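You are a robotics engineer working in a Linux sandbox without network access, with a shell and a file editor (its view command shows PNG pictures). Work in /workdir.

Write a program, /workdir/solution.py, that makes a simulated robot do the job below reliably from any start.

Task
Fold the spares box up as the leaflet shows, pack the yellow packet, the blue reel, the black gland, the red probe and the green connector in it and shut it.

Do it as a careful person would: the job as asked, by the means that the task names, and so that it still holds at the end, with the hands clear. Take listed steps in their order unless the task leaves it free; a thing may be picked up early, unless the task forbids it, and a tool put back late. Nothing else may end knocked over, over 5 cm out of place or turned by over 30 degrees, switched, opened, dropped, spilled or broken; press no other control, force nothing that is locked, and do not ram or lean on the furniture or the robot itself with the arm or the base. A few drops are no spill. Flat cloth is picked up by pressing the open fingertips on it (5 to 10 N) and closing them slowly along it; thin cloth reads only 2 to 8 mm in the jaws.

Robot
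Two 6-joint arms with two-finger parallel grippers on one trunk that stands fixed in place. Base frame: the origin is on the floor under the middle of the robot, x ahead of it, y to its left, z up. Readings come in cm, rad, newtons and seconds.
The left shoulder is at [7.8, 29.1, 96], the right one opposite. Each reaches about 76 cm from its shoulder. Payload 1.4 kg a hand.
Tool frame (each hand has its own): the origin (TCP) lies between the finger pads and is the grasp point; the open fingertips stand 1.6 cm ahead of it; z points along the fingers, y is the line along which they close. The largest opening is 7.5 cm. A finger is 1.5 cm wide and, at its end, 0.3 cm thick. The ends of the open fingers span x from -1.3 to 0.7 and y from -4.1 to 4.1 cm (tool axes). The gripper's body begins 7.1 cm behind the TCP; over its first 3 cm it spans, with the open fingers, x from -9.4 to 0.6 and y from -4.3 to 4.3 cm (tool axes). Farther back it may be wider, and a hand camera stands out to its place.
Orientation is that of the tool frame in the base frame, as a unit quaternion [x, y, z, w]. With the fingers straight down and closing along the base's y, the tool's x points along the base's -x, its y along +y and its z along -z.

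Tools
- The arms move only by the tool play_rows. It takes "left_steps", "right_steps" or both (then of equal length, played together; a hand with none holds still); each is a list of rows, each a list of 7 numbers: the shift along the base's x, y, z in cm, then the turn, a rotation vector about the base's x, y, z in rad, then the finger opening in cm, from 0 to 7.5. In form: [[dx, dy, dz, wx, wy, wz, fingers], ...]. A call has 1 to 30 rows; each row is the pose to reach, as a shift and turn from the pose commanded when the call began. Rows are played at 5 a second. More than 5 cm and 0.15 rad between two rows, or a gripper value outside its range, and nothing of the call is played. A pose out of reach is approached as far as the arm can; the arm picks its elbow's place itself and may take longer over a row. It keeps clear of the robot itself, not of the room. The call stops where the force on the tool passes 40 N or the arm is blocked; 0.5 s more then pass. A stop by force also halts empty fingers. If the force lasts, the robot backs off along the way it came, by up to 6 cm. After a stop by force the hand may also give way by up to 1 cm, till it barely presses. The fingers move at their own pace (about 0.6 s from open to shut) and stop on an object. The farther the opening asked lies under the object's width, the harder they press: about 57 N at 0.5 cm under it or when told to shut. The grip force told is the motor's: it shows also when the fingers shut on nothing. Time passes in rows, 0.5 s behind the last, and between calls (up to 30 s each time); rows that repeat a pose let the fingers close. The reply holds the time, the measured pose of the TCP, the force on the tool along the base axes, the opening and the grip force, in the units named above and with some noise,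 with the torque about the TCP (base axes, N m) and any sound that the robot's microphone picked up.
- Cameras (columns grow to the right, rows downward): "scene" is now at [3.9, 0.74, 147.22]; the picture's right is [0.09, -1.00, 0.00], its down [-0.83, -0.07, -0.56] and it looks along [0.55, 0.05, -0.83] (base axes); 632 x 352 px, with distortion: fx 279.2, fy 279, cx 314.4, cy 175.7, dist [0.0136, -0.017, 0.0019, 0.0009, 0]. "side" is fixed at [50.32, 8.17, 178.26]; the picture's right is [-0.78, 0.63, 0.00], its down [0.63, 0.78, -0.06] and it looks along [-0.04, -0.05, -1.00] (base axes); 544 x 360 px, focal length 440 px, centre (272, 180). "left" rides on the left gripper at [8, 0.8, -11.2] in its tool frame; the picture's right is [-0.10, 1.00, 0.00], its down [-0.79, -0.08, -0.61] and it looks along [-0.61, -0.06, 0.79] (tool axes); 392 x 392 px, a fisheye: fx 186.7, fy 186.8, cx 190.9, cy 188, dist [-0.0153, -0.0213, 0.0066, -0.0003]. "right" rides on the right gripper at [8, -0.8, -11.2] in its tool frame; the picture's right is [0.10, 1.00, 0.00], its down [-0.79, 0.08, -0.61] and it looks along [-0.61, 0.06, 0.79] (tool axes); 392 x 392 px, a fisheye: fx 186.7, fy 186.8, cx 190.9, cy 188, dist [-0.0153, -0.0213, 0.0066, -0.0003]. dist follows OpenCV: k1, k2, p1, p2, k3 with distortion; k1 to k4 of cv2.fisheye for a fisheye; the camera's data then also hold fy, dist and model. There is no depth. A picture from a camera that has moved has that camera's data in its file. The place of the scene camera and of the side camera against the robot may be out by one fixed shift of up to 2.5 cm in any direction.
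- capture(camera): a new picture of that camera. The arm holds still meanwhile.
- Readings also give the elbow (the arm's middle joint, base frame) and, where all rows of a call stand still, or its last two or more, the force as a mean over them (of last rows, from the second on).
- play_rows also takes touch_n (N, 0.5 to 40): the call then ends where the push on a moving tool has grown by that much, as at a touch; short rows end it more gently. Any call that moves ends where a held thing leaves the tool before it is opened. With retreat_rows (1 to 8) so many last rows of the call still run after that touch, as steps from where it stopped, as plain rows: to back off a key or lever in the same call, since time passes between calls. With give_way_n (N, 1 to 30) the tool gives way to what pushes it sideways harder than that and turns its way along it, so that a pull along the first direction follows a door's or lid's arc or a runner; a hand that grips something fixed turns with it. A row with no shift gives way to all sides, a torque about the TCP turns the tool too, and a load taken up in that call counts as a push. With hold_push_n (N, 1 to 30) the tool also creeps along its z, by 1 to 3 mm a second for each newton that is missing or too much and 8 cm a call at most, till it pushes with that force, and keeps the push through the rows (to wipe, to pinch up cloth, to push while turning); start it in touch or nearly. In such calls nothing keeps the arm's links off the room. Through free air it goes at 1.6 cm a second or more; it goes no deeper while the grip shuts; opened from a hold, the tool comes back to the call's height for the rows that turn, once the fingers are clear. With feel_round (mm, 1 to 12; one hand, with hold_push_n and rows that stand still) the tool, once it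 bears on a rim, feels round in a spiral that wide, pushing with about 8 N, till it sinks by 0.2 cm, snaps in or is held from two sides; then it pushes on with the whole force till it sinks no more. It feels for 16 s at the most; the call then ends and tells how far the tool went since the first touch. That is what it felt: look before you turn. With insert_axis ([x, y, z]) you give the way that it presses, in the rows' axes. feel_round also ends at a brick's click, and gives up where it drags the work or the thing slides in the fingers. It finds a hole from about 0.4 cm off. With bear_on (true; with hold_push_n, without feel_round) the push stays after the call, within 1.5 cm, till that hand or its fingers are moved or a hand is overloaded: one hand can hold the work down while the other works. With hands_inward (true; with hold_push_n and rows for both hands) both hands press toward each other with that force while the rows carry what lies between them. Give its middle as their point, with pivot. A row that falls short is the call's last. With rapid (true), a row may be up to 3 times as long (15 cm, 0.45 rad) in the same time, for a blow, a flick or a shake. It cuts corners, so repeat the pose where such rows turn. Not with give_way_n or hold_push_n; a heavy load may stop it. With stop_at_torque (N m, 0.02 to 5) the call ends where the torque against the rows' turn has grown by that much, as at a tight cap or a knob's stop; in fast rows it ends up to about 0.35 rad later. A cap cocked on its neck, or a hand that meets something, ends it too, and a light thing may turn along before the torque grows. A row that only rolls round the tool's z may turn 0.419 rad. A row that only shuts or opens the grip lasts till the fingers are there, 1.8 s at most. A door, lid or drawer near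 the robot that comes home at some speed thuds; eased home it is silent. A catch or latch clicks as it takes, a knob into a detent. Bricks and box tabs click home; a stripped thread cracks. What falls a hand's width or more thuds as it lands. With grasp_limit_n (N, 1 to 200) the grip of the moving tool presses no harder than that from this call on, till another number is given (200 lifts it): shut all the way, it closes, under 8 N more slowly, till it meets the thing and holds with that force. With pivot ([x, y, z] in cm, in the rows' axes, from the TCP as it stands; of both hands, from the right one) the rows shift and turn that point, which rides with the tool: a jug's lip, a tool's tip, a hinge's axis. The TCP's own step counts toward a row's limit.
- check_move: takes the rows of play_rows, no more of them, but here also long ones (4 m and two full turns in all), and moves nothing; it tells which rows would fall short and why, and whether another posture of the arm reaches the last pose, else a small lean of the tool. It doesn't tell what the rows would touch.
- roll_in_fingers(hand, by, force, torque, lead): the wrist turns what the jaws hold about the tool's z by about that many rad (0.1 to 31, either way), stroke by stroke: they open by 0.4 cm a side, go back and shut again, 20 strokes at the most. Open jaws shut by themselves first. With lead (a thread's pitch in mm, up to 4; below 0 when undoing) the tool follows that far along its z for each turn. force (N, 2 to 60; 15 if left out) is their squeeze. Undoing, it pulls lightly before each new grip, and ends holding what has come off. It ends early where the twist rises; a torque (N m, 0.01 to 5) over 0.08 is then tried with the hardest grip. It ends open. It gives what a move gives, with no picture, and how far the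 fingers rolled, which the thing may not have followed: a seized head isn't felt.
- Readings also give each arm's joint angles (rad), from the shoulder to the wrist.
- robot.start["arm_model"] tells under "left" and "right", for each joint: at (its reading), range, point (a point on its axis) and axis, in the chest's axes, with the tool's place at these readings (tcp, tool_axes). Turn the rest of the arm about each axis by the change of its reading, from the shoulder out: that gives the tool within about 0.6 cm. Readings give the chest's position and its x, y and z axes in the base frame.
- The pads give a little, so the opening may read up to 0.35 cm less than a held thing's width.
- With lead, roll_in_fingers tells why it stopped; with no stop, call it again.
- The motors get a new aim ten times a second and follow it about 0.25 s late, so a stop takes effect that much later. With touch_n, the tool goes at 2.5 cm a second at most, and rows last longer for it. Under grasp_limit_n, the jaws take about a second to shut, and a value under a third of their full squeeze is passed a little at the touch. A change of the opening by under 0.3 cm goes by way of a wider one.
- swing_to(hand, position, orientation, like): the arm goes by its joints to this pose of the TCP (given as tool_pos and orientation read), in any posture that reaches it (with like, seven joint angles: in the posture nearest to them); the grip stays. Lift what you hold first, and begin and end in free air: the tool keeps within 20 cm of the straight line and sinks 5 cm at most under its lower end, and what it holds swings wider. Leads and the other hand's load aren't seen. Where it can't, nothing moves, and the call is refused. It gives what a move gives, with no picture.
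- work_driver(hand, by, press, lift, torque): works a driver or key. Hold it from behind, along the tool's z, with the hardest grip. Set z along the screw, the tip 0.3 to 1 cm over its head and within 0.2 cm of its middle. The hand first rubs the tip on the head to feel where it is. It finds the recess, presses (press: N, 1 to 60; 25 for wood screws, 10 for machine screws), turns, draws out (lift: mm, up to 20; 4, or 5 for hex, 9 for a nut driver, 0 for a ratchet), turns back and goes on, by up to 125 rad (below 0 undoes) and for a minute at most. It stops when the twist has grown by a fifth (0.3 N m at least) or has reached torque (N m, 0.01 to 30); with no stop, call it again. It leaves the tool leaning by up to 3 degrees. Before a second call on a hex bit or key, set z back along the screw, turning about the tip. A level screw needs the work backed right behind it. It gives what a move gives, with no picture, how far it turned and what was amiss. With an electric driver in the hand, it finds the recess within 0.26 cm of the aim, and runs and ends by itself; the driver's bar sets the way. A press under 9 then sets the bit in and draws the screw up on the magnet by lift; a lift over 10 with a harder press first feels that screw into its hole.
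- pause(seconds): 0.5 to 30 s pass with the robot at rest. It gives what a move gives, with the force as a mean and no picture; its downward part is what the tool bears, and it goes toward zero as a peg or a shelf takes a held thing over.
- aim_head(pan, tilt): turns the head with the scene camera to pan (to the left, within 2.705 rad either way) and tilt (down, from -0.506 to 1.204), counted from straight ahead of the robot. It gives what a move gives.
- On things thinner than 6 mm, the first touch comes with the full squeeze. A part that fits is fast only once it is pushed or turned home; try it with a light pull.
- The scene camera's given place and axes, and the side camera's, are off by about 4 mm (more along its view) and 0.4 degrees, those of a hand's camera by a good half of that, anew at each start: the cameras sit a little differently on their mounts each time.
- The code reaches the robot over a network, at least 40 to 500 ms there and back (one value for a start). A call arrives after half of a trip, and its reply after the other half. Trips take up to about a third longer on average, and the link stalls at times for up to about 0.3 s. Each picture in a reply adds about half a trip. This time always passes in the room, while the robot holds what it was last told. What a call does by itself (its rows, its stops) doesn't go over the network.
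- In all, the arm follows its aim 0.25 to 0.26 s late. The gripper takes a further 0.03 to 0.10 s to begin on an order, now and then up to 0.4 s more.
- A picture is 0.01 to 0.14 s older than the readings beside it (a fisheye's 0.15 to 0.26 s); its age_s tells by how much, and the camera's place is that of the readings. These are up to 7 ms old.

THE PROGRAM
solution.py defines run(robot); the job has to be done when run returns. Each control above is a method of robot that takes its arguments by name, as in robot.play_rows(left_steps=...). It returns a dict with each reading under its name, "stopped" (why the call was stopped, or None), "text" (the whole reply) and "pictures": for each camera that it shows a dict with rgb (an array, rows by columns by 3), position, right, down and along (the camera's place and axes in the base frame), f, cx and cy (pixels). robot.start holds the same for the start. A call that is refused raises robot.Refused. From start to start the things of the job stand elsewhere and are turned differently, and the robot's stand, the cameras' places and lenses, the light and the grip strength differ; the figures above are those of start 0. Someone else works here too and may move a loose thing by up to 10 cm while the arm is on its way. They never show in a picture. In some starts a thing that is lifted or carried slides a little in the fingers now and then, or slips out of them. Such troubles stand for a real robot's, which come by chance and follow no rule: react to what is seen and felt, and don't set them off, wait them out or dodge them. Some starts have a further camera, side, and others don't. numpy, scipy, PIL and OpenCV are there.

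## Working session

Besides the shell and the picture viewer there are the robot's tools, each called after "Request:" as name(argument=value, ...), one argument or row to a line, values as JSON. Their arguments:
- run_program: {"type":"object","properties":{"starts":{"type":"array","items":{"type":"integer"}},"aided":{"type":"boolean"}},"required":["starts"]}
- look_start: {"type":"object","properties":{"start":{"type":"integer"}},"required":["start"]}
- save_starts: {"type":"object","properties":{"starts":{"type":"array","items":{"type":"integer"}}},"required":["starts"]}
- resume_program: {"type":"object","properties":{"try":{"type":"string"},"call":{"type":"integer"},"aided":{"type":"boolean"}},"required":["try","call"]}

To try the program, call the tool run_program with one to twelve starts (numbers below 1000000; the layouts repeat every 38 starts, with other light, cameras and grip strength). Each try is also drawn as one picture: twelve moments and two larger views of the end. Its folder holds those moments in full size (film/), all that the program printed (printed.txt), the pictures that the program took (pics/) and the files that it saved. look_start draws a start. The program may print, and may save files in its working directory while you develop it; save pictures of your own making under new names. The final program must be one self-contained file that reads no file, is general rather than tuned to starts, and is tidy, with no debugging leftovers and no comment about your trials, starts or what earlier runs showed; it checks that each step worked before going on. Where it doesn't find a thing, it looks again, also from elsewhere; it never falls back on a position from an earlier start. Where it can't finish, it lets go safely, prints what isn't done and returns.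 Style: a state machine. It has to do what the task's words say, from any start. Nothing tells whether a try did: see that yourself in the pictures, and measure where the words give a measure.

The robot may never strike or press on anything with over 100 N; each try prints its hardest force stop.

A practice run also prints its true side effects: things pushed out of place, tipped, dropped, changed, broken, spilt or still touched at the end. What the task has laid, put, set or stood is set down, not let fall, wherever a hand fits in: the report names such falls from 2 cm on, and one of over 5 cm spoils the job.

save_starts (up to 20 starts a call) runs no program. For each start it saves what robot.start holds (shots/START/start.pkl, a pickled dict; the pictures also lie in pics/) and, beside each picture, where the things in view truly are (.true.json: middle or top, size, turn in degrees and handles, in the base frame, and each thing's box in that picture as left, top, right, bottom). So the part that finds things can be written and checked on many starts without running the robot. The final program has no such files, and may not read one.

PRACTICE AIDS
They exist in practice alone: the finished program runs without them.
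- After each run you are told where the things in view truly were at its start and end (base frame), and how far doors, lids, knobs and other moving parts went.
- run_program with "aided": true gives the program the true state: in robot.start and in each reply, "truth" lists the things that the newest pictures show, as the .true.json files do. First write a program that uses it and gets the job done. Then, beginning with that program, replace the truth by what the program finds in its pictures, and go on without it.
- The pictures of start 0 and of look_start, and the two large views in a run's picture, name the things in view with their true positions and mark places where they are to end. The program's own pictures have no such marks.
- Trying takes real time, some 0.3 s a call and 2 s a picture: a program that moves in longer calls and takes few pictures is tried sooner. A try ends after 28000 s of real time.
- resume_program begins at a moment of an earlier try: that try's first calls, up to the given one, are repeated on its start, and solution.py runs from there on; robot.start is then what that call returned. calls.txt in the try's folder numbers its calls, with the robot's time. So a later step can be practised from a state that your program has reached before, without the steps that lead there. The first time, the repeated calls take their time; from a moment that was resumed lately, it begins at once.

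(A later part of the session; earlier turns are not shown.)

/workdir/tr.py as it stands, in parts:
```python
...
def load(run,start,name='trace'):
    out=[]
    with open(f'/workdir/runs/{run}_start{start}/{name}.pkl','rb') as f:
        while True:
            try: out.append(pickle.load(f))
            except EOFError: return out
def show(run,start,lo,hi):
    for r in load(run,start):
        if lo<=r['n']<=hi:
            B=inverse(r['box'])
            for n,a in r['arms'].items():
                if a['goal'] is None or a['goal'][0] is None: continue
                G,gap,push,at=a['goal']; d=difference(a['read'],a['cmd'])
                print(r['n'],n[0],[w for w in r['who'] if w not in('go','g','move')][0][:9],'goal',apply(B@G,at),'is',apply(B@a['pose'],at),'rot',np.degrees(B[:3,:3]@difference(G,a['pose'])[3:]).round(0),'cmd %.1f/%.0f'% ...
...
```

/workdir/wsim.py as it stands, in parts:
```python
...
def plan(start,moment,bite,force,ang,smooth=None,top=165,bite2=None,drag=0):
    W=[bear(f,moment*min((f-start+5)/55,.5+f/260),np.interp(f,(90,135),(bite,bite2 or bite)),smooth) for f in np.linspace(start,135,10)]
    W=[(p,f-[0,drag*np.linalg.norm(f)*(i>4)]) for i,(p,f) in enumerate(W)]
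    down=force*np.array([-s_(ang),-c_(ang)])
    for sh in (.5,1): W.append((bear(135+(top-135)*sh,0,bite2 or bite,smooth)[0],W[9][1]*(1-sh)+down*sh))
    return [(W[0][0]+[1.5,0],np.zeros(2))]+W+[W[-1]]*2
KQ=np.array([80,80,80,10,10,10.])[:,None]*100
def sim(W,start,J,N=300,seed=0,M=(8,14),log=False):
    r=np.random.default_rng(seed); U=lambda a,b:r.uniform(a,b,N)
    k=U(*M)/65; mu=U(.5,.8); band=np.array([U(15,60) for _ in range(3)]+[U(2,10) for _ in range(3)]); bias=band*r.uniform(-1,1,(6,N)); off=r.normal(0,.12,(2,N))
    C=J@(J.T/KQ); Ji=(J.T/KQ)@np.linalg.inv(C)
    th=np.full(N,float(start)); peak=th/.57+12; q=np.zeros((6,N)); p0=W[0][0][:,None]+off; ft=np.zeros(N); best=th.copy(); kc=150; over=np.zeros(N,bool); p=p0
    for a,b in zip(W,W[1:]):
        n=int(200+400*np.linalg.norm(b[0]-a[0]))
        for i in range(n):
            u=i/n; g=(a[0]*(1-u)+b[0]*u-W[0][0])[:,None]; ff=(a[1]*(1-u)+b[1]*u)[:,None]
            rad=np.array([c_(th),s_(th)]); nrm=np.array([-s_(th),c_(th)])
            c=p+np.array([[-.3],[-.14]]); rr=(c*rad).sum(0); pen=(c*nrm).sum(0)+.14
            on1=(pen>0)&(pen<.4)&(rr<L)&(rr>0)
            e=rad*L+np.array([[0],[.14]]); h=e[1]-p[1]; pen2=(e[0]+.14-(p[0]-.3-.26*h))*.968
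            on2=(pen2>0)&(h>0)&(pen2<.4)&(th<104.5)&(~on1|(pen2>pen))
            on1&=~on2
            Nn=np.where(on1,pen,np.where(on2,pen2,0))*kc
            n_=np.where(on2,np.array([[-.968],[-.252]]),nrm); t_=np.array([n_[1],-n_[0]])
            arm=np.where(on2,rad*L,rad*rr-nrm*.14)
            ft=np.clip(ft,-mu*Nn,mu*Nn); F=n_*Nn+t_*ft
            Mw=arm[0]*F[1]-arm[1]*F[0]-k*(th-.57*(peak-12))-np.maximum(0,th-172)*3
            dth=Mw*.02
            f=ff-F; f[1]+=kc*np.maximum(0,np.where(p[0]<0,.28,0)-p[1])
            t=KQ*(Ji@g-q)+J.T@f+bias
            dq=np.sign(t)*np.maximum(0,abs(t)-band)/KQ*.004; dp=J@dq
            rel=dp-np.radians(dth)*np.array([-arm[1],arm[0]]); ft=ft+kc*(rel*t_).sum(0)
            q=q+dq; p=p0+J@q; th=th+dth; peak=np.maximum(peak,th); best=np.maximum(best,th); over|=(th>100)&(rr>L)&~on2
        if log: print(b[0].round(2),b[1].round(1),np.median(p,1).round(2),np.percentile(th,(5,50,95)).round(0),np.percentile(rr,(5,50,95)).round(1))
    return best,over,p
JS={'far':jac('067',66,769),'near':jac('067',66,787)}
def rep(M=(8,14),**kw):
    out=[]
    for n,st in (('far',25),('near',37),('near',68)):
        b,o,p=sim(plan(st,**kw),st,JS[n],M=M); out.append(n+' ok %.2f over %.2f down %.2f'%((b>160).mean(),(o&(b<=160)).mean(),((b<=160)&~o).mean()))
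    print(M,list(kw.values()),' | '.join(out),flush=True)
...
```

```bash
cd /workdir; sed -i 's/def sim(W,start,J,N=300,seed=0,M=(8,14),log=False)/def sim(W,start,J,N=200,seed=0,M=(8,14),log=False,MU=(.4,.55),dz=.15)/; s/mu=U(.5,.8)/mu=U(*MU)/; s/off=r.normal(0,.12,(2,N))$/off=r.normal(0,.12,(2,N))+[[0],[dz]]/; s/def rep(M=(8,14),\*\*kw)/def rep(M=(8,14),MU=(.4,.55),**kw)/; s/JS\[n\],M=M)/JS[n],M=M,MU=MU)/' wsim.py; cat > w2.py <<'E'
from wsim import *
from multiprocessing import Pool
def f(a): rep(a[0],a[1],**a[2])
S=[dict(moment=16,bite=1.3,bite2=1.7,force=9.5,ang=15),dict(moment=16,bite=1.7,force=12,ang=35),dict(moment=13,bite=1.7,force=12,ang=35),dict(moment=13,bite=2,force=9.5,ang=6.5,drag=.15)]
Pool(2).map(f,[(M,MU,s) for M,MU in (((9,12),(.35,.5)),((7,10),(.5,.6))) for s in S],1)
E
python3 w2.py; grep -A2 "beside('wing'" p/3_box.py
```

```text
(9, 12) [16, 1.3, 1.7, 9.5, 15] far ok 0.99 over 0.01 down 0.00 | near ok 0.98 over 0.02 down 0.00 | near ok 0.99 over 0.01 down 0.00
(9, 12) [16, 1.7, 12, 35] far ok 0.99 over 0.01 down 0.00 | near ok 0.79 over 0.21 down 0.00 | near ok 0.81 over 0.20 down 0.00
(9, 12) [13, 2, 9.5, 6.5, 0.15] far ok 0.98 over 0.00 down 0.01 | near ok 0.96 over 0.00 down 0.04 | near ok 0.96 over 0.00 down 0.04
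(9, 12) [13, 1.7, 12, 35] far ok 1.00 over 0.00 down 0.00 | near ok 0.99 over 0.01 down 0.00 | near ok 0.99 over 0.01 down 0.00
(7, 10) [16, 1.7, 12, 35] far ok 0.98 over 0.01 down 0.00 | near ok 0.70 over 0.30 down 0.00 | near ok 0.73 over 0.27 down 0.00
(7, 10) [16, 1.3, 1.7, 9.5, 15] far ok 0.98 over 0.01 down 0.00 | near ok 0.90 over 0.10 down 0.00 | near ok 0.92 over 0.09 down 0.00
(7, 10) [13, 1.7, 12, 35] far ok 1.00 over 0.00 down 0.00 | near ok 0.99 over 0.01 down 0.00 | near ok 0.99 over 0.01 down 0.00
(7, 10) [13, 2, 9.5, 6.5, 0.15] far ok 1.00 over 0.00 down 0.00 | near ok 1.00 over 0.00 down 0.00 | near ok 1.00 over 0.00 down 0.00
        yield beside('wing', 'lid', (8.68, 20.5), (1, 0), 4.27, (8.68, 13.15), (9.7, 13.35), (10.5, 13.9), (11.5, 15.1),
                     (12.95, 17.7), (12.95, 23.3), (8.68, 24.85))
```

```bash
cd /workdir; cat > w2.py <<'E'
from wsim import *
from multiprocessing import Pool
def f(kw):
    out=[]
    for M,dz,st in (((7,10),.45,37),((7,10),.45,68),((13,17),-.1,37)):
        b,o,p=sim(plan(st,**kw),st,JS['near'],M=M,MU=(.4,.55),dz=dz); out.append('ok %.2f over %.2f down %.2f'%((b>160).mean(),(o&(b<=160)).mean(),((b<=160)&~o).mean()))
    b,o,p=sim(plan(25,**kw),25,JS['far'],M=(7,16),MU=(.4,.55),dz=0); out.append('far %.2f'%(b>160).mean())
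    print(list(kw.values()),' | '.join(out),flush=True)
S=[dict(moment=16,bite=1.3,bite2=1.7,force=9.5,ang=15),dict(moment=13,bite=1.7,force=12,ang=35),dict(moment=13,bite=2,force=9.5,ang=6.5,drag=.15)]
S+=[dict(moment=m,bite=b,force=12,ang=35,drag=d,smooth=sm) for m,b,d,sm in ((15,2,.15,None),(13,2,.15,None),(15,2,.15,(95,135)),(15,2,.3,(95,135)),(15,1.8,.3,(95,135)),(17,2,.3,(95,135)),(15,2,0,(95,135)))]
Pool(2).map(f,S,1)
E
python3 w2.py
```

```text
[13, 1.7, 12, 35] ok 0.69 over 0.31 down 0.00 | ok 0.71 over 0.28 down 0.00 | ok 0.93 over 0.00 down 0.07 | far 1.00
[16, 1.3, 1.7, 9.5, 15] ok 0.49 over 0.51 down 0.00 | ok 0.59 over 0.41 down 0.00 | ok 1.00 over 0.00 down 0.00 | far 0.99
[13, 2, 9.5, 6.5, 0.15] ok 0.98 over 0.00 down 0.01 | ok 0.98 over 0.00 down 0.01 | ok 0.23 over 0.00 down 0.77 | far 0.75
[15, 2, 12, 35, 0.15, None] ok 0.63 over 0.37 down 0.00 | ok 0.71 over 0.28 down 0.00 | ok 0.94 over 0.00 down 0.07 | far 1.00
[13, 2, 12, 35, 0.15, None] ok 0.92 over 0.08 down 0.00 | ok 0.93 over 0.07 down 0.00 | ok 0.69 over 0.00 down 0.32 | far 1.00
[15, 2, 12, 35, 0.15, (95, 135)] ok 0.94 over 0.07 down 0.00 | ok 0.92 over 0.08 down 0.00 | ok 0.73 over 0.00 down 0.27 | far 1.00
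[15, 2, 12, 35, 0.3, (95, 135)] ok 0.98 over 0.01 down 0.00 | ok 0.98 over 0.01 down 0.00 | ok 0.52 over 0.00 down 0.48 | far 1.00
[15, 1.8, 12, 35, 0.3, (95, 135)] ok 0.94 over 0.07 down 0.00 | ok 0.93 over 0.07 down 0.00 | ok 0.73 over 0.00 down 0.27 | far 1.00
[17, 2, 12, 35, 0.3, (95, 135)] ok 0.92 over 0.08 down 0.00 | ok 0.90 over 0.10 down 0.00 | ok 0.80 over 0.00 down 0.20 | far 1.00
[15, 2, 12, 35, 0, (95, 135)] ok 0.84 over 0.15 down 0.00 | ok 0.80 over 0.20 down 0.00 | ok 0.90 over 0.00 down 0.10 | far 1.00
```

```bash
cd /workdir; python3 - <<'E'
from tr import *
for s in (54,67,65,32):
    L=load('067',s)
    ns=[r['n'] for r in L if 'roll_front' in r['who']]
    print(s,ns[:12])
    show('067',s,ns[0]+2,ns[0]+(9 if s==67 else 3))
E
grep -h "STOP 364" runs/067_start54/printed.txt | cut -c1-300; grep -E "^ *36[3-5]" runs/067_start54/calls.txt | cut -c1-400; grep -B8 "STOP 401" runs/067_start67/printed.txt | cut -c1-170; sed -n '/def follow/,/def grip/p;/def eased/,/def margin/p' p/2_arm.py; sed -n '/    def move/,$p' p/2_arm.py
```

```text
54 [362, 363, 364, 381, 382, 384, 386, 434, 435, 437, 439]
364 l follow goal [ 4.   -3.55  3.55] is [ 3.73 -3.05  7.77] rot [15.  0. -1.] cmd 0.0/0 gap 4.0 4.13 0.4 F [ 0. -0.  2.] and): the force on the tool passed 
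365 r follow goal [-0.    4.5   0.28] is [-0.18  4.44  0.2 ] rot [-0.  0.  0.] cmd 8.9/15 gap 0 0.0 32.2 F [ 2.  0. 22.] 
67 [392, 393, 394, 396, 397, 398, 399, 400, 401, 402, 403, 405]
394 l follow goal [ 4.   -3.55  3.55] is [ 3.85 -3.02  6.16] rot [ 2.  0. -0.] cmd 5.4/8 gap 4.0 4.11 0.0 F [ 8. -8. 30.] 
396 l follow goal [ 4.  -3.6  2.4] is [ 3.75 -3.21  5.32] rot [ 1.  1. -1.] cmd 6.4/9 gap 3.8 3.73 1.1 F [ 8. -5. 31.] 
397 l follow goal [ 4.  -3.6  2.4] is [ 3.86 -3.12  5.29] rot [ 1.  1. -1.] cmd 6.7/9 gap 3.8 3.73 0.3 F [ 7. -6. 34.] 
398 l follow goal [ 4.  -3.6  2.4] is [ 3.92 -3.24  5.14] rot [ 0.  1. -1.] cmd 9.9/17 gap 3.8 3.72 0.0 F [ 8. -0. 33.] 
399 l follow goal [ 4.  -3.6  2.4] is [ 3.81 -3.08  5.28] rot [ 0.  1. -1.] cmd 8.1/11 gap 3.8 3.72 0.2 F [ 7. -6. 38.] 
400 l follow goal [ 4.  -3.6  2.4] is [ 3.93 -3.24  5.14] rot [-0.  1. -1.] cmd 10.2/17 gap 3.8 3.72 0.1 F [ 8. -0. 33.] 
401 l follow goal [ 4.  -3.6  2.4] is [ 3.04 -2.72  5.39] rot [ 1.  3. -1.] cmd 0.0/0 gap 3.8 3.76 1.1 F [ 1. -1.  4.] nd): the force on the tool passed i
65 [317, 318, 319, 321, 323]
319 l follow goal [ 4.   -3.55  3.55] is [ 3.97 -3.19  3.78] rot [ 1.  0. -0.] cmd 3.6/7 gap 4.0 4.13 1.3 F [-1.  1.  4.] 
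32 [345, 346, 347, 349, 351]
347 l follow goal [ 4.   -3.55  3.55] is [ 3.73 -3.26  3.68] rot [ 1.  0. -0.] cmd 3.7/7 gap 4.0 3.91 1.4 F [-1.  1.  3.] 
   STOP 364 row 27 (left hand): the force on the tool passed its limit at 41 N (t [-0.3, 0.2, 2.5] [-0.2, 1.1, 0.2]
363 816.2 s play_rows
364 822.2 s play_rows
365 825.0 s play_rows
  look 796s WT=12/12 LS=86/86? LBE=96/96? RS=88/88 RBE=92/93? @40.0,0.6,183 
fold_ear left left front ear
   <left (30, 5, 90, 8) 2.0>
fold_ear left right front ear
   <left (30, 12, 0, 0) 0.5>
  look 859s WT=11/12 LS=88/86? LFE=96/94 RS=86/89? RFE=94/95 @40.1,0.7,183 
roll_front
     rolled [ 4.  -5.1  5.3] FW=92 WT=64 IW=9 LS=86 RS=88 LFE=94? RFE=123 @40.0,0.3,183 t0 gap 4.11 f0 [-8.0, 8.0, 29.9] [0.2, -0.5, 20.1]
   STOP 401 row 5 (left hand): the force on the tool passed its limit at 40 N (th [-0.6, 0.5, 3.6] [-0.9, -0.1, 0.8]
    def eased(self, way):
        """The waypoint with no more force than the arm can exert there without being taken for blocked."""
        lag = norm(self.aim(way)[:3, 3] - self.aim(Way(way.pose))[:3, 3])
        return replace(way, push=way.push * min(1, 9 / max(lag, 1)))

    def margin(self, ways, obstacles=np.zeros((0, 3))):
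    def follow(self, *ways, **options):
        """Goes through the waypoints, even if the card slips from between the fingers on the way."""
        for _ in range(5):
            reached = self.go(*ways, **options)
            if reached is None:
                break
            ways = ways[min(reached + 1, len(ways) - 1):]

    def grip(self, gap, **options):
    def moved(self, shift, gap=None):
        """The same waypoint, shifted and without force."""
        return Way(pose(None, shift) @ self.pose, self.gap if gap is None else gap, at=self.at)

    @property
    def point(self):
        return apply(self.pose, self.at)


class Chain:
    """The kinematics of one arm as its motors see it."""

    def __init__(self, model, side):
        moving = [0, 1, 3, 4, 5, 6]
        chest = pose(None, (0, 0, 96))
        u, _, vt = np.linalg.svd(np.array(model['tool_axes']).T)
        self.side = side
        self.shoulder = vec(6, 30 * side, 96)
        self.zero = np.array(model['at'])[moving]
        self.points = apply(chest, np.array(model['point'])[moving])
        self.axes = unit(np.array(model['axis'])[moving])
        self.tool = chest @ pose(u @ vt, model['tcp'])

    def forward(self, q):
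        """The tool pose and each joint's place and axis."""
        T, points, axes = np.eye(4), [], []
        for point, axis, angle in zip(self.points, self.axes, q - self.zero):
            points.append(apply(T, point))
            axes.append(T[:3, :3] @ axis)
            R = rotation(axis * angle)
            T = T @ pose(R, point - R @ point)
        return T @ self.tool, np.array(points), np.array(axes)

    def backward(self, T):
        """The joint angles for tool poses, how much reach is left over, and where the wrist's two big joints are."""
        x, y, z, p = (T[..., :3, k] for k in range(4))
        wrist = p - 16.63 * z - 4.4 * x - self.shoulder
        azimuth = np.arctan2(wrist[..., 1], wrist[..., 0])
        c, s = np.cos(azimuth), np.sin(azimuth)
        pitch = np.arctan2(-z[..., 2], z[..., 0] * c + z[..., 1] * s)
        pitch = np.where(pitch < -np.pi / 2, pitch + 2 * np.pi, pitch)
        out = np.hypot(wrist[..., 0], wrist[..., 1]) - 2 - 7.4 * np.cos(pitch)
        up = wrist[..., 2] + 7.4 * np.sin(pitch)
        upper, fore, span = 26.4, 25.22, np.hypot(out, up)
        bend = np.arccos(np.clip((span ** 2 - upper ** 2 - fore ** 2) / (2 * upper * fore), -1, 1))
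        shoulder = np.pi / 2 - np.arctan2(up, out) - np.arctan2(fore * np.sin(bend), upper + fore * np.cos(bend))
        elbow = bend + 0.2402
        yaw = np.arcsin(np.clip(z[..., 1] * c - z[..., 0] * s, -1, 1))
        normal = np.stack([np.sin(pitch) * c, np.sin(pitch) * s, np.cos(pitch)], -1)
        roll = np.arctan2((y * normal).sum(-1), -(x * normal).sum(-1))
        q = np.stack([-self.side * azimuth, shoulder, elbow, pitch + np.pi / 2 - shoulder - elbow,
                      np.pi / 2 + self.side * yaw, -self.side * roll], -1)
        from_trunk = np.hypot(np.maximum(0, (out + 2) * c - 9), np.maximum(0, up + 8)) - 4.5
        reach = np.min([upper + fore - span, from_trunk, 15 * np.minimum(q - JOINT_LOW, JOINT_HIGH - q).min(-1)], 0)
        return q, reach, self.shoulder + np.vstack([wrist, np.stack([(out + 2) * c, (out + 2) * s, up], -1)])

    def torques(self, q, loads):
        """The joint torques in N m from loads given as (link, point, force)."""
        _, points, axes = self.forward(q)
        return sum((axes * np.cross(point - points, force)).sum(1) * (np.arange(6) <= link)
                   for link, point, force in loads) / 100

    def flex(self, q, push, at):
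        """How far the links bend under their weight and under a push of the tool."""
        T, points, _ = self.forward(q)
        return JOINT_FLEX * self.torques(q, [(1, points[1:3].mean(0), -14.7 * Z), (2, points[2:4].mean(0), -9.8 * Z),
                                             (3, points[4], -7.8 * Z), (5, apply(T, (-3, 0, -10)), -8.8 * Z),
                                             (5, apply(T, at), -push)])

    def displaced(self, T, q, change):
        return self.forward(q + change)[0] @ inverse(self.forward(q)[0]) @ T


class Arm:
    """One arm, moved in true poses: its calibration, its give and its friction are made up for here."""

    # The likely size of its errors: six joint offsets, the camera's mount, the shoulder's place and tilt.
    ERRORS = np.r_[np.radians([1, 1, 1, 2.5, 2.5, 2.5]), 0.3, 0.3, 0.4, np.radians([0.3] * 3), [1.5] * 3,
                   np.radians([1, 1])]

    def __init__(self, rig, name, side):
        self.rig, self.name, self.side = rig, name, side
        self.chain = Chain(rig.readings['arm_model'][name], side)
        self.set_errors(np.zeros(len(self.ERRORS)))
        self.trim = np.zeros(6)
        self.command, self.opening = self.reading(), min(WIDE, self.gap)
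        self.adrift = True      # the commanded pose is only roughly known
        self.other = None
        self.pressing = None    # the waypoint at which it holds the box down
        self.load = None        # while it carries a part: the waypoint at which it took it

    def set_errors(self, errors):
        shoulder = pose(None, self.chain.shoulder)
        self.offsets, self.mount = errors[:6], nudge(errors[6:12])
        self.base = shoulder @ nudge(np.r_[errors[12:], 0]) @ inverse(shoulder)

    def read(self, what):
        return self.rig.readings[f'{self.name}_{what}']

    @property
    def gap(self):
        return self.read('finger_gap')

    def reading(self):
        return pose(Rotation.from_quat(self.read('orientation')).as_matrix(), self.read('tool_pos'))

    def pose(self, push=np.zeros(3), reading=None):
        """Where the tool truly is."""
        T = self.reading() if reading is None else reading
        q = self.chain.backward(T)[0]
        return self.base @ self.chain.displaced(T, q, self.offsets + self.chain.flex(q, push, TIP))

    def hides(self, eye, point):
        """Whether the hand is in the way from the eye to the point."""
        fingers = [lattice((0,), (side * (self.gap / 2 + 0.3),), (1, -0.5, -2, -3.5, -5)) for side in (1, -1)]
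        rays = apply(self.pose(), np.vstack([HAND, *fingers])) - eye
        sight = unit(point - eye)
        return ((rays @ sight > 8) & (norm(np.cross(rays, sight)) < 1.5)).any()

    def joints(self, T):
        return self.chain.backward(inverse(self.base) @ T)[0]

    def aim(self, way):
        """The pose to command so that the tool comes to the waypoint and pushes as asked."""
        T, q = inverse(self.base) @ way.pose, self.joints(way.pose)
        load = self.chain.torques(q, [(5, apply(T, way.at), way.push)])
        change = self.trim - self.offsets - self.chain.flex(q, way.push, way.at) + load / SERVO_STIFFNESS
        return self.chain.displaced(T, q, change)

    def eased(self, way):
        """The waypoint with no more force than the arm can exert there without being taken for blocked."""
        lag = norm(self.aim(way)[:3, 3] - self.aim(Way(way.pose))[:3, 3])
        return replace(way, push=way.push * min(1, 9 / max(lag, 1)))

    def margin(self, ways, obstacles=np.zeros((0, 3))):
        """The least room left by reach, joint ranges, the robot's body, the things around and the other arm."""
        poses = np.array([way.pose for way in ways])
        _, reach, wrist = self.chain.backward(inverse(self.base) @ poses)
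        if reach.min() < -1:
            return reach.min()
        aims = np.array([self.aim(way) for way in ways])
        pushing, (x, _, z) = self.chain.backward(aims)[1], np.vstack([apply(T, BULK) for T in aims]).T
        hand, whole = (np.vstack([apply(T, points) for T in poses]) for points in (HAND, HAND_AND_FINGERS))
        other = self.other.pose()
        other_hand, other_wrist = apply(other, HAND_AND_FINGERS), self.other.chain.backward(other)[2]
        return min(reach.min(), pushing.min(), np.maximum(x - 17.3, z - 90).min(), self.rig.clearance(hand).min() - 1.5,
                   self.rig.clearance(wrist).min() - 5.5, cdist(whole, other_hand).min() - 2.5,
                   cdist(wrist, other_hand).min() - 6.5, cdist(whole, other_wrist).min() - 6.5,
                   cdist(hand, obstacles).min(initial=99) - 1.8, cdist(wrist, obstacles).min(initial=99) - 6)

    def choose(self, plan, options, enough=1.5, **around):
        """The first option whose waypoints leave enough room, or else the one that leaves most."""
        self.trim = np.zeros(6)
        best, most = None, -np.inf
        for option in options:
            margin = self.margin(plan(*option), **around)
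            if margin > most:
                best, most = option, margin
            if most >= enough:
                break
        return best, most

    def plan(self, plan, options, enough=1.5):
        return plan(*self.choose(plan, options, enough)[0])

    def go(self, *ways, **options):
        return self.rig.move({self: ways}, **options)

    def follow(self, *ways, **options):
        """Goes through the waypoints, even if the card slips from between the fingers on the way."""
        for _ in range(5):
            reached = self.go(*ways, **options)
            if reached is None:
                break
            ways = ways[min(reached + 1, len(ways) - 1):]

    def grip(self, gap, **options):
        """Moves only the fingers."""
        return self.rig.move({self: [Way(None, gap)]}, **options)

    def settle(self, way, limit=0.04):
        self.rig.settle({self: way}, limit)

    def press(self, way):
        """Sets the fingertips down at the waypoint and leaves them pushing."""
        self.travel(way.moved(8 * Z))
        self.settle(way.moved(0.8 * Z))
        self.follow(way.moved(-0.5 * Z), way, step=0.4, hold=1, grasp_limit_n=200)
        self.pressing = way

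    def leave(self, *shifts, step=3):
        """Stops pressing and goes by these shifts from where it is."""
        self.trim, self.pressing = np.zeros(6), None
        self.follow(*map(Way(self.pose()).moved, shifts), step=step)

    def rise(self, shift=(0, 0, 0)):
        self.leave(0.8 * Z, 4 * Z - 4 * self.pose()[:3, 2] + shift)

    def resync(self):
        """Makes the commanded pose known again; for free air."""
        self.command = T = self.reading()
        try:
            self.rig.take(self.rig.robot.swing_to(
                hand=self.name, position=T[:3, 3].tolist(), like=self.read('joint angles'),
                orientation=Rotation.from_matrix(T[:3, :3]).as_quat().tolist()))
            self.adrift = False
        except self.rig.robot.Refused:
            pass

    def aloft(self, T, height):
        """The pose lifted to the height, tilted as far as it takes to stay in reach, and drawn back from the shelf."""
        position = T[:3, 3] + Z * max(0, height - apply(T, TIP)[2])
        axis = np.cross(position - self.chain.shoulder, Z)
        poses = np.array([pose(turn(axis, angle) @ T[:3, :3], position) for angle in range(0, 42, 3)])
        _, reach, wrist = self.chain.backward(inverse(self.base) @ poses)
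        best = np.argmax(np.minimum(np.minimum(reach, 1.2), self.rig.clearance(wrist).reshape(2, -1).min(0) - 5))
        points = np.vstack([apply(poses[best], HAND), wrist[best::len(poses)] + (4, 4, 0)])[:, :2]
        return pose(None, (X + Y) * min(0, (self.rig.shelf - points).max(1).min() - 2)) @ poses[best]

    def route(self, way, height):
        """Waypoints up, across by the joints and down to the goal."""
        self.trim = np.zeros(6)
        start, end = self.aloft(self.pose(), height), self.aloft(way.pose, height)
        first, last = self.joints(start), self.joints(end)
        shares = np.linspace(0, 1, int(np.abs(last - first).max() / 0.18) + 2)[1:-1]
        between = [self.aloft(self.base @ self.chain.forward(first + (last - first) * share)[0], height)
                   for share in shares]
        return [Way(T) for T in (start, *between)] + [Way(end, way.gap), way]

    def travel(self, way, height=None):
        return self.rig.travel({self: way}, height)


class Rig:
    """The robot: its readings, its two arms and its cameras."""

    def __init__(self, robot):
        self.robot, self.readings = robot, dict(robot.start)
        self.arms = self.left, self.right = Arm(self, 'left', 1), Arm(self, 'right', -1)
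        self.left.other, self.right.other = self.right, self.left
        self.head = np.eye(4)
        self.headroom = TABLE + 12      # fingertips at this height pass over all that is on the table
        self.horizon = [0], [np.inf]    # for each y, the x at which the leaflet stands
        self.shelf = vec(999, 999)      # the near corner of what stands beside the table
        self.clicks = 0

    def clearance(self, points):
        """How far these points keep from the robot's body, the table, the leaflet and the shelf."""
        x, y, z = points.T
        return np.min([np.maximum(x - 16, z - 89.5), z - TABLE, np.interp(y, *self.horizon) + 0.2 * (z - TABLE) + 1.5 - x,
                       (self.shelf - points[:, :2]).max(1)], 0)

    def take(self, reply):
        self.readings.update(reply)
        self.clicks += reply.get('heard', '').count('click')
        return reply

    def pause(self, seconds):
        self.take(self.robot.pause(seconds=seconds))

    def view(self, arm=None):
        """A new picture from a hand's camera, or else from the head's."""
        camera = arm.name if arm else 'scene'
        view = View(self.take(self.robot.capture(camera=camera))['pictures'][camera], arm)
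        view.pose = self.camera_pose(view)
        return view

    def camera_pose(self, view):
        if view.arm is None:
            return view.nominal @ self.head
        return view.arm.pose(reading=view.reading) @ view.arm.mount @ inverse(view.reading) @ view.nominal

    def travel(self, goals, height=None):
        routes = {}
        for arm, way in goals.items():
            routes[arm] = arm.route(way, height or self.headroom)
            if arm.adrift:
                arm.go(routes[arm][0], hold=1)
                arm.resync()
        slipped = self.move(routes, step=4)
        for arm, way in goals.items():
            if slipped is None and way.point[2] < TABLE + 16 and norm(apply(arm.pose(), way.at) - way.point) > 5:
                raise Stopped('the hand did not get there')
        return slipped

    def settle(self, goals, limit):
        """Goes to waypoints and trims away what friction and unforeseen forces leave, by up to that many rad."""
        paths = {arm: [way] for arm, way in goals.items()}
        self.move(paths, hold=1)
        for _ in range(4):
            poses = {arm: arm.pose(way.push) for arm, way in goals.items()}
            if all(norm(apply(poses[arm], way.at) - way.point) < 0.15 and norm(difference(poses[arm], way.pose)[3:]) < 0.02
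                   for arm, way in goals.items()):
                break
            for arm, way in goals.items():
                arm.trim = np.clip(arm.trim + 0.8 * (arm.joints(way.pose) - arm.joints(poses[arm])), -limit, limit)
            self.move(paths, hold=1)

    @staticmethod
    def rows(paths, first, step, ramp, hold):
        """Cuts paths, from that waypoint on, into rows short enough to be played.
        Each row has its waypoint's number and each arm's pose and opening."""
        rows, now = [], {arm: (arm.command, arm.opening) for arm in paths}
        for number in range(first, max(len(path) for path in paths.values())):
            goal, count = {}, 1
            for arm, path in paths.items():
                way, (T, gap) = path[min(number, len(path) - 1)], now[arm]
                goal[arm] = (T if way.pose is None else arm.aim(way), gap if way.gap is None else way.gap)
                change = difference(T, goal[arm][0])
                count = max(count, norm(change[:3]) / step, norm(change[3:]) / 0.135,
                            ramp * abs(goal[arm][1] - gap) / 0.9)
            for share in np.linspace(0, 1, int(np.ceil(count)) + 1)[1:]:
                row = {}
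                for arm in paths:
                    gap = now[arm][1] + (goal[arm][1] - now[arm][1]) * (share if ramp else 1)
                    last = rows[-1][1][arm][1] if rows else arm.opening
                    # A very small change of the opening would go by way of a wider one.
                    row[arm] = (blend(now[arm][0], goal[arm][0], share), last if abs(gap - last) < 0.33 else gap)
                rows.append((number, row))
            now = goal
        return rows + rows[-1:] * hold

    def play(self, rows, options):
        """Plays rows in one call and keeps track of what is commanded.
        Returns the waypoint at which the call ended early, or None."""
        steps = {f'{arm.name}_steps': [[*difference(arm.command, row[arm][0]).tolist(), float(np.clip(row[arm][1], 0, WIDE))]
                                       for _, row in rows] for arm in rows[0][1]}
        reply = self.take(self.robot.play_rows(**steps, **options))
        short = {arm: text for key, text in reply.items() for arm in rows[0][1] if arm.name in key and 'reach' in key}
        ends = [int(number) for text in (reply['stopped'] or '', *short.values()) for number in re.findall(r'row (\d+)', text)]
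        end = min(ends + [len(rows)]) - 1
        for arm, (T, gap) in rows[end][1].items():
            if arm in short:
                before = rows[end - 1][1][arm][0] if end else arm.command
                missing = float((re.findall(r'short by ([\d.]+) cm', short[arm]) or [0])[0])
                T, arm.adrift = blend(T, before, min(1, missing / (norm(difference(T, before)[:3]) + 0.01))), True
            arm.command, arm.opening = T, gap
        if reply['stopped']:
            for arm in self.arms:
                arm.command, arm.adrift = arm.reading(), True
        return rows[end][0] if short or reply['stopped'] else None

    def move(self, paths, step=3.0, hold=0, ramp=False, **options):
        """Plays the arms' paths together, leaving out waypoints that are out of reach. Returns the number of the
        waypoint at which a held thing left the fingers, or None; raises Stopped when a hand ran into something."""
        rows = self.rows(paths, 0, step, ramp, hold)
        while rows:
            ended = self.play(rows[:30], options)
            if stop := self.readings['stopped']:
                if 'left the tool' not in stop:
                    raise Stopped(stop)
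                for arm in self.arms:
                    if arm.pressing and arm not in paths:
                        arm.follow(arm.pressing, step=1)
                return ended
            rows = rows[30:] if ended is None else self.rows(paths, ended + 1, step, ramp, hold)
        return None
```

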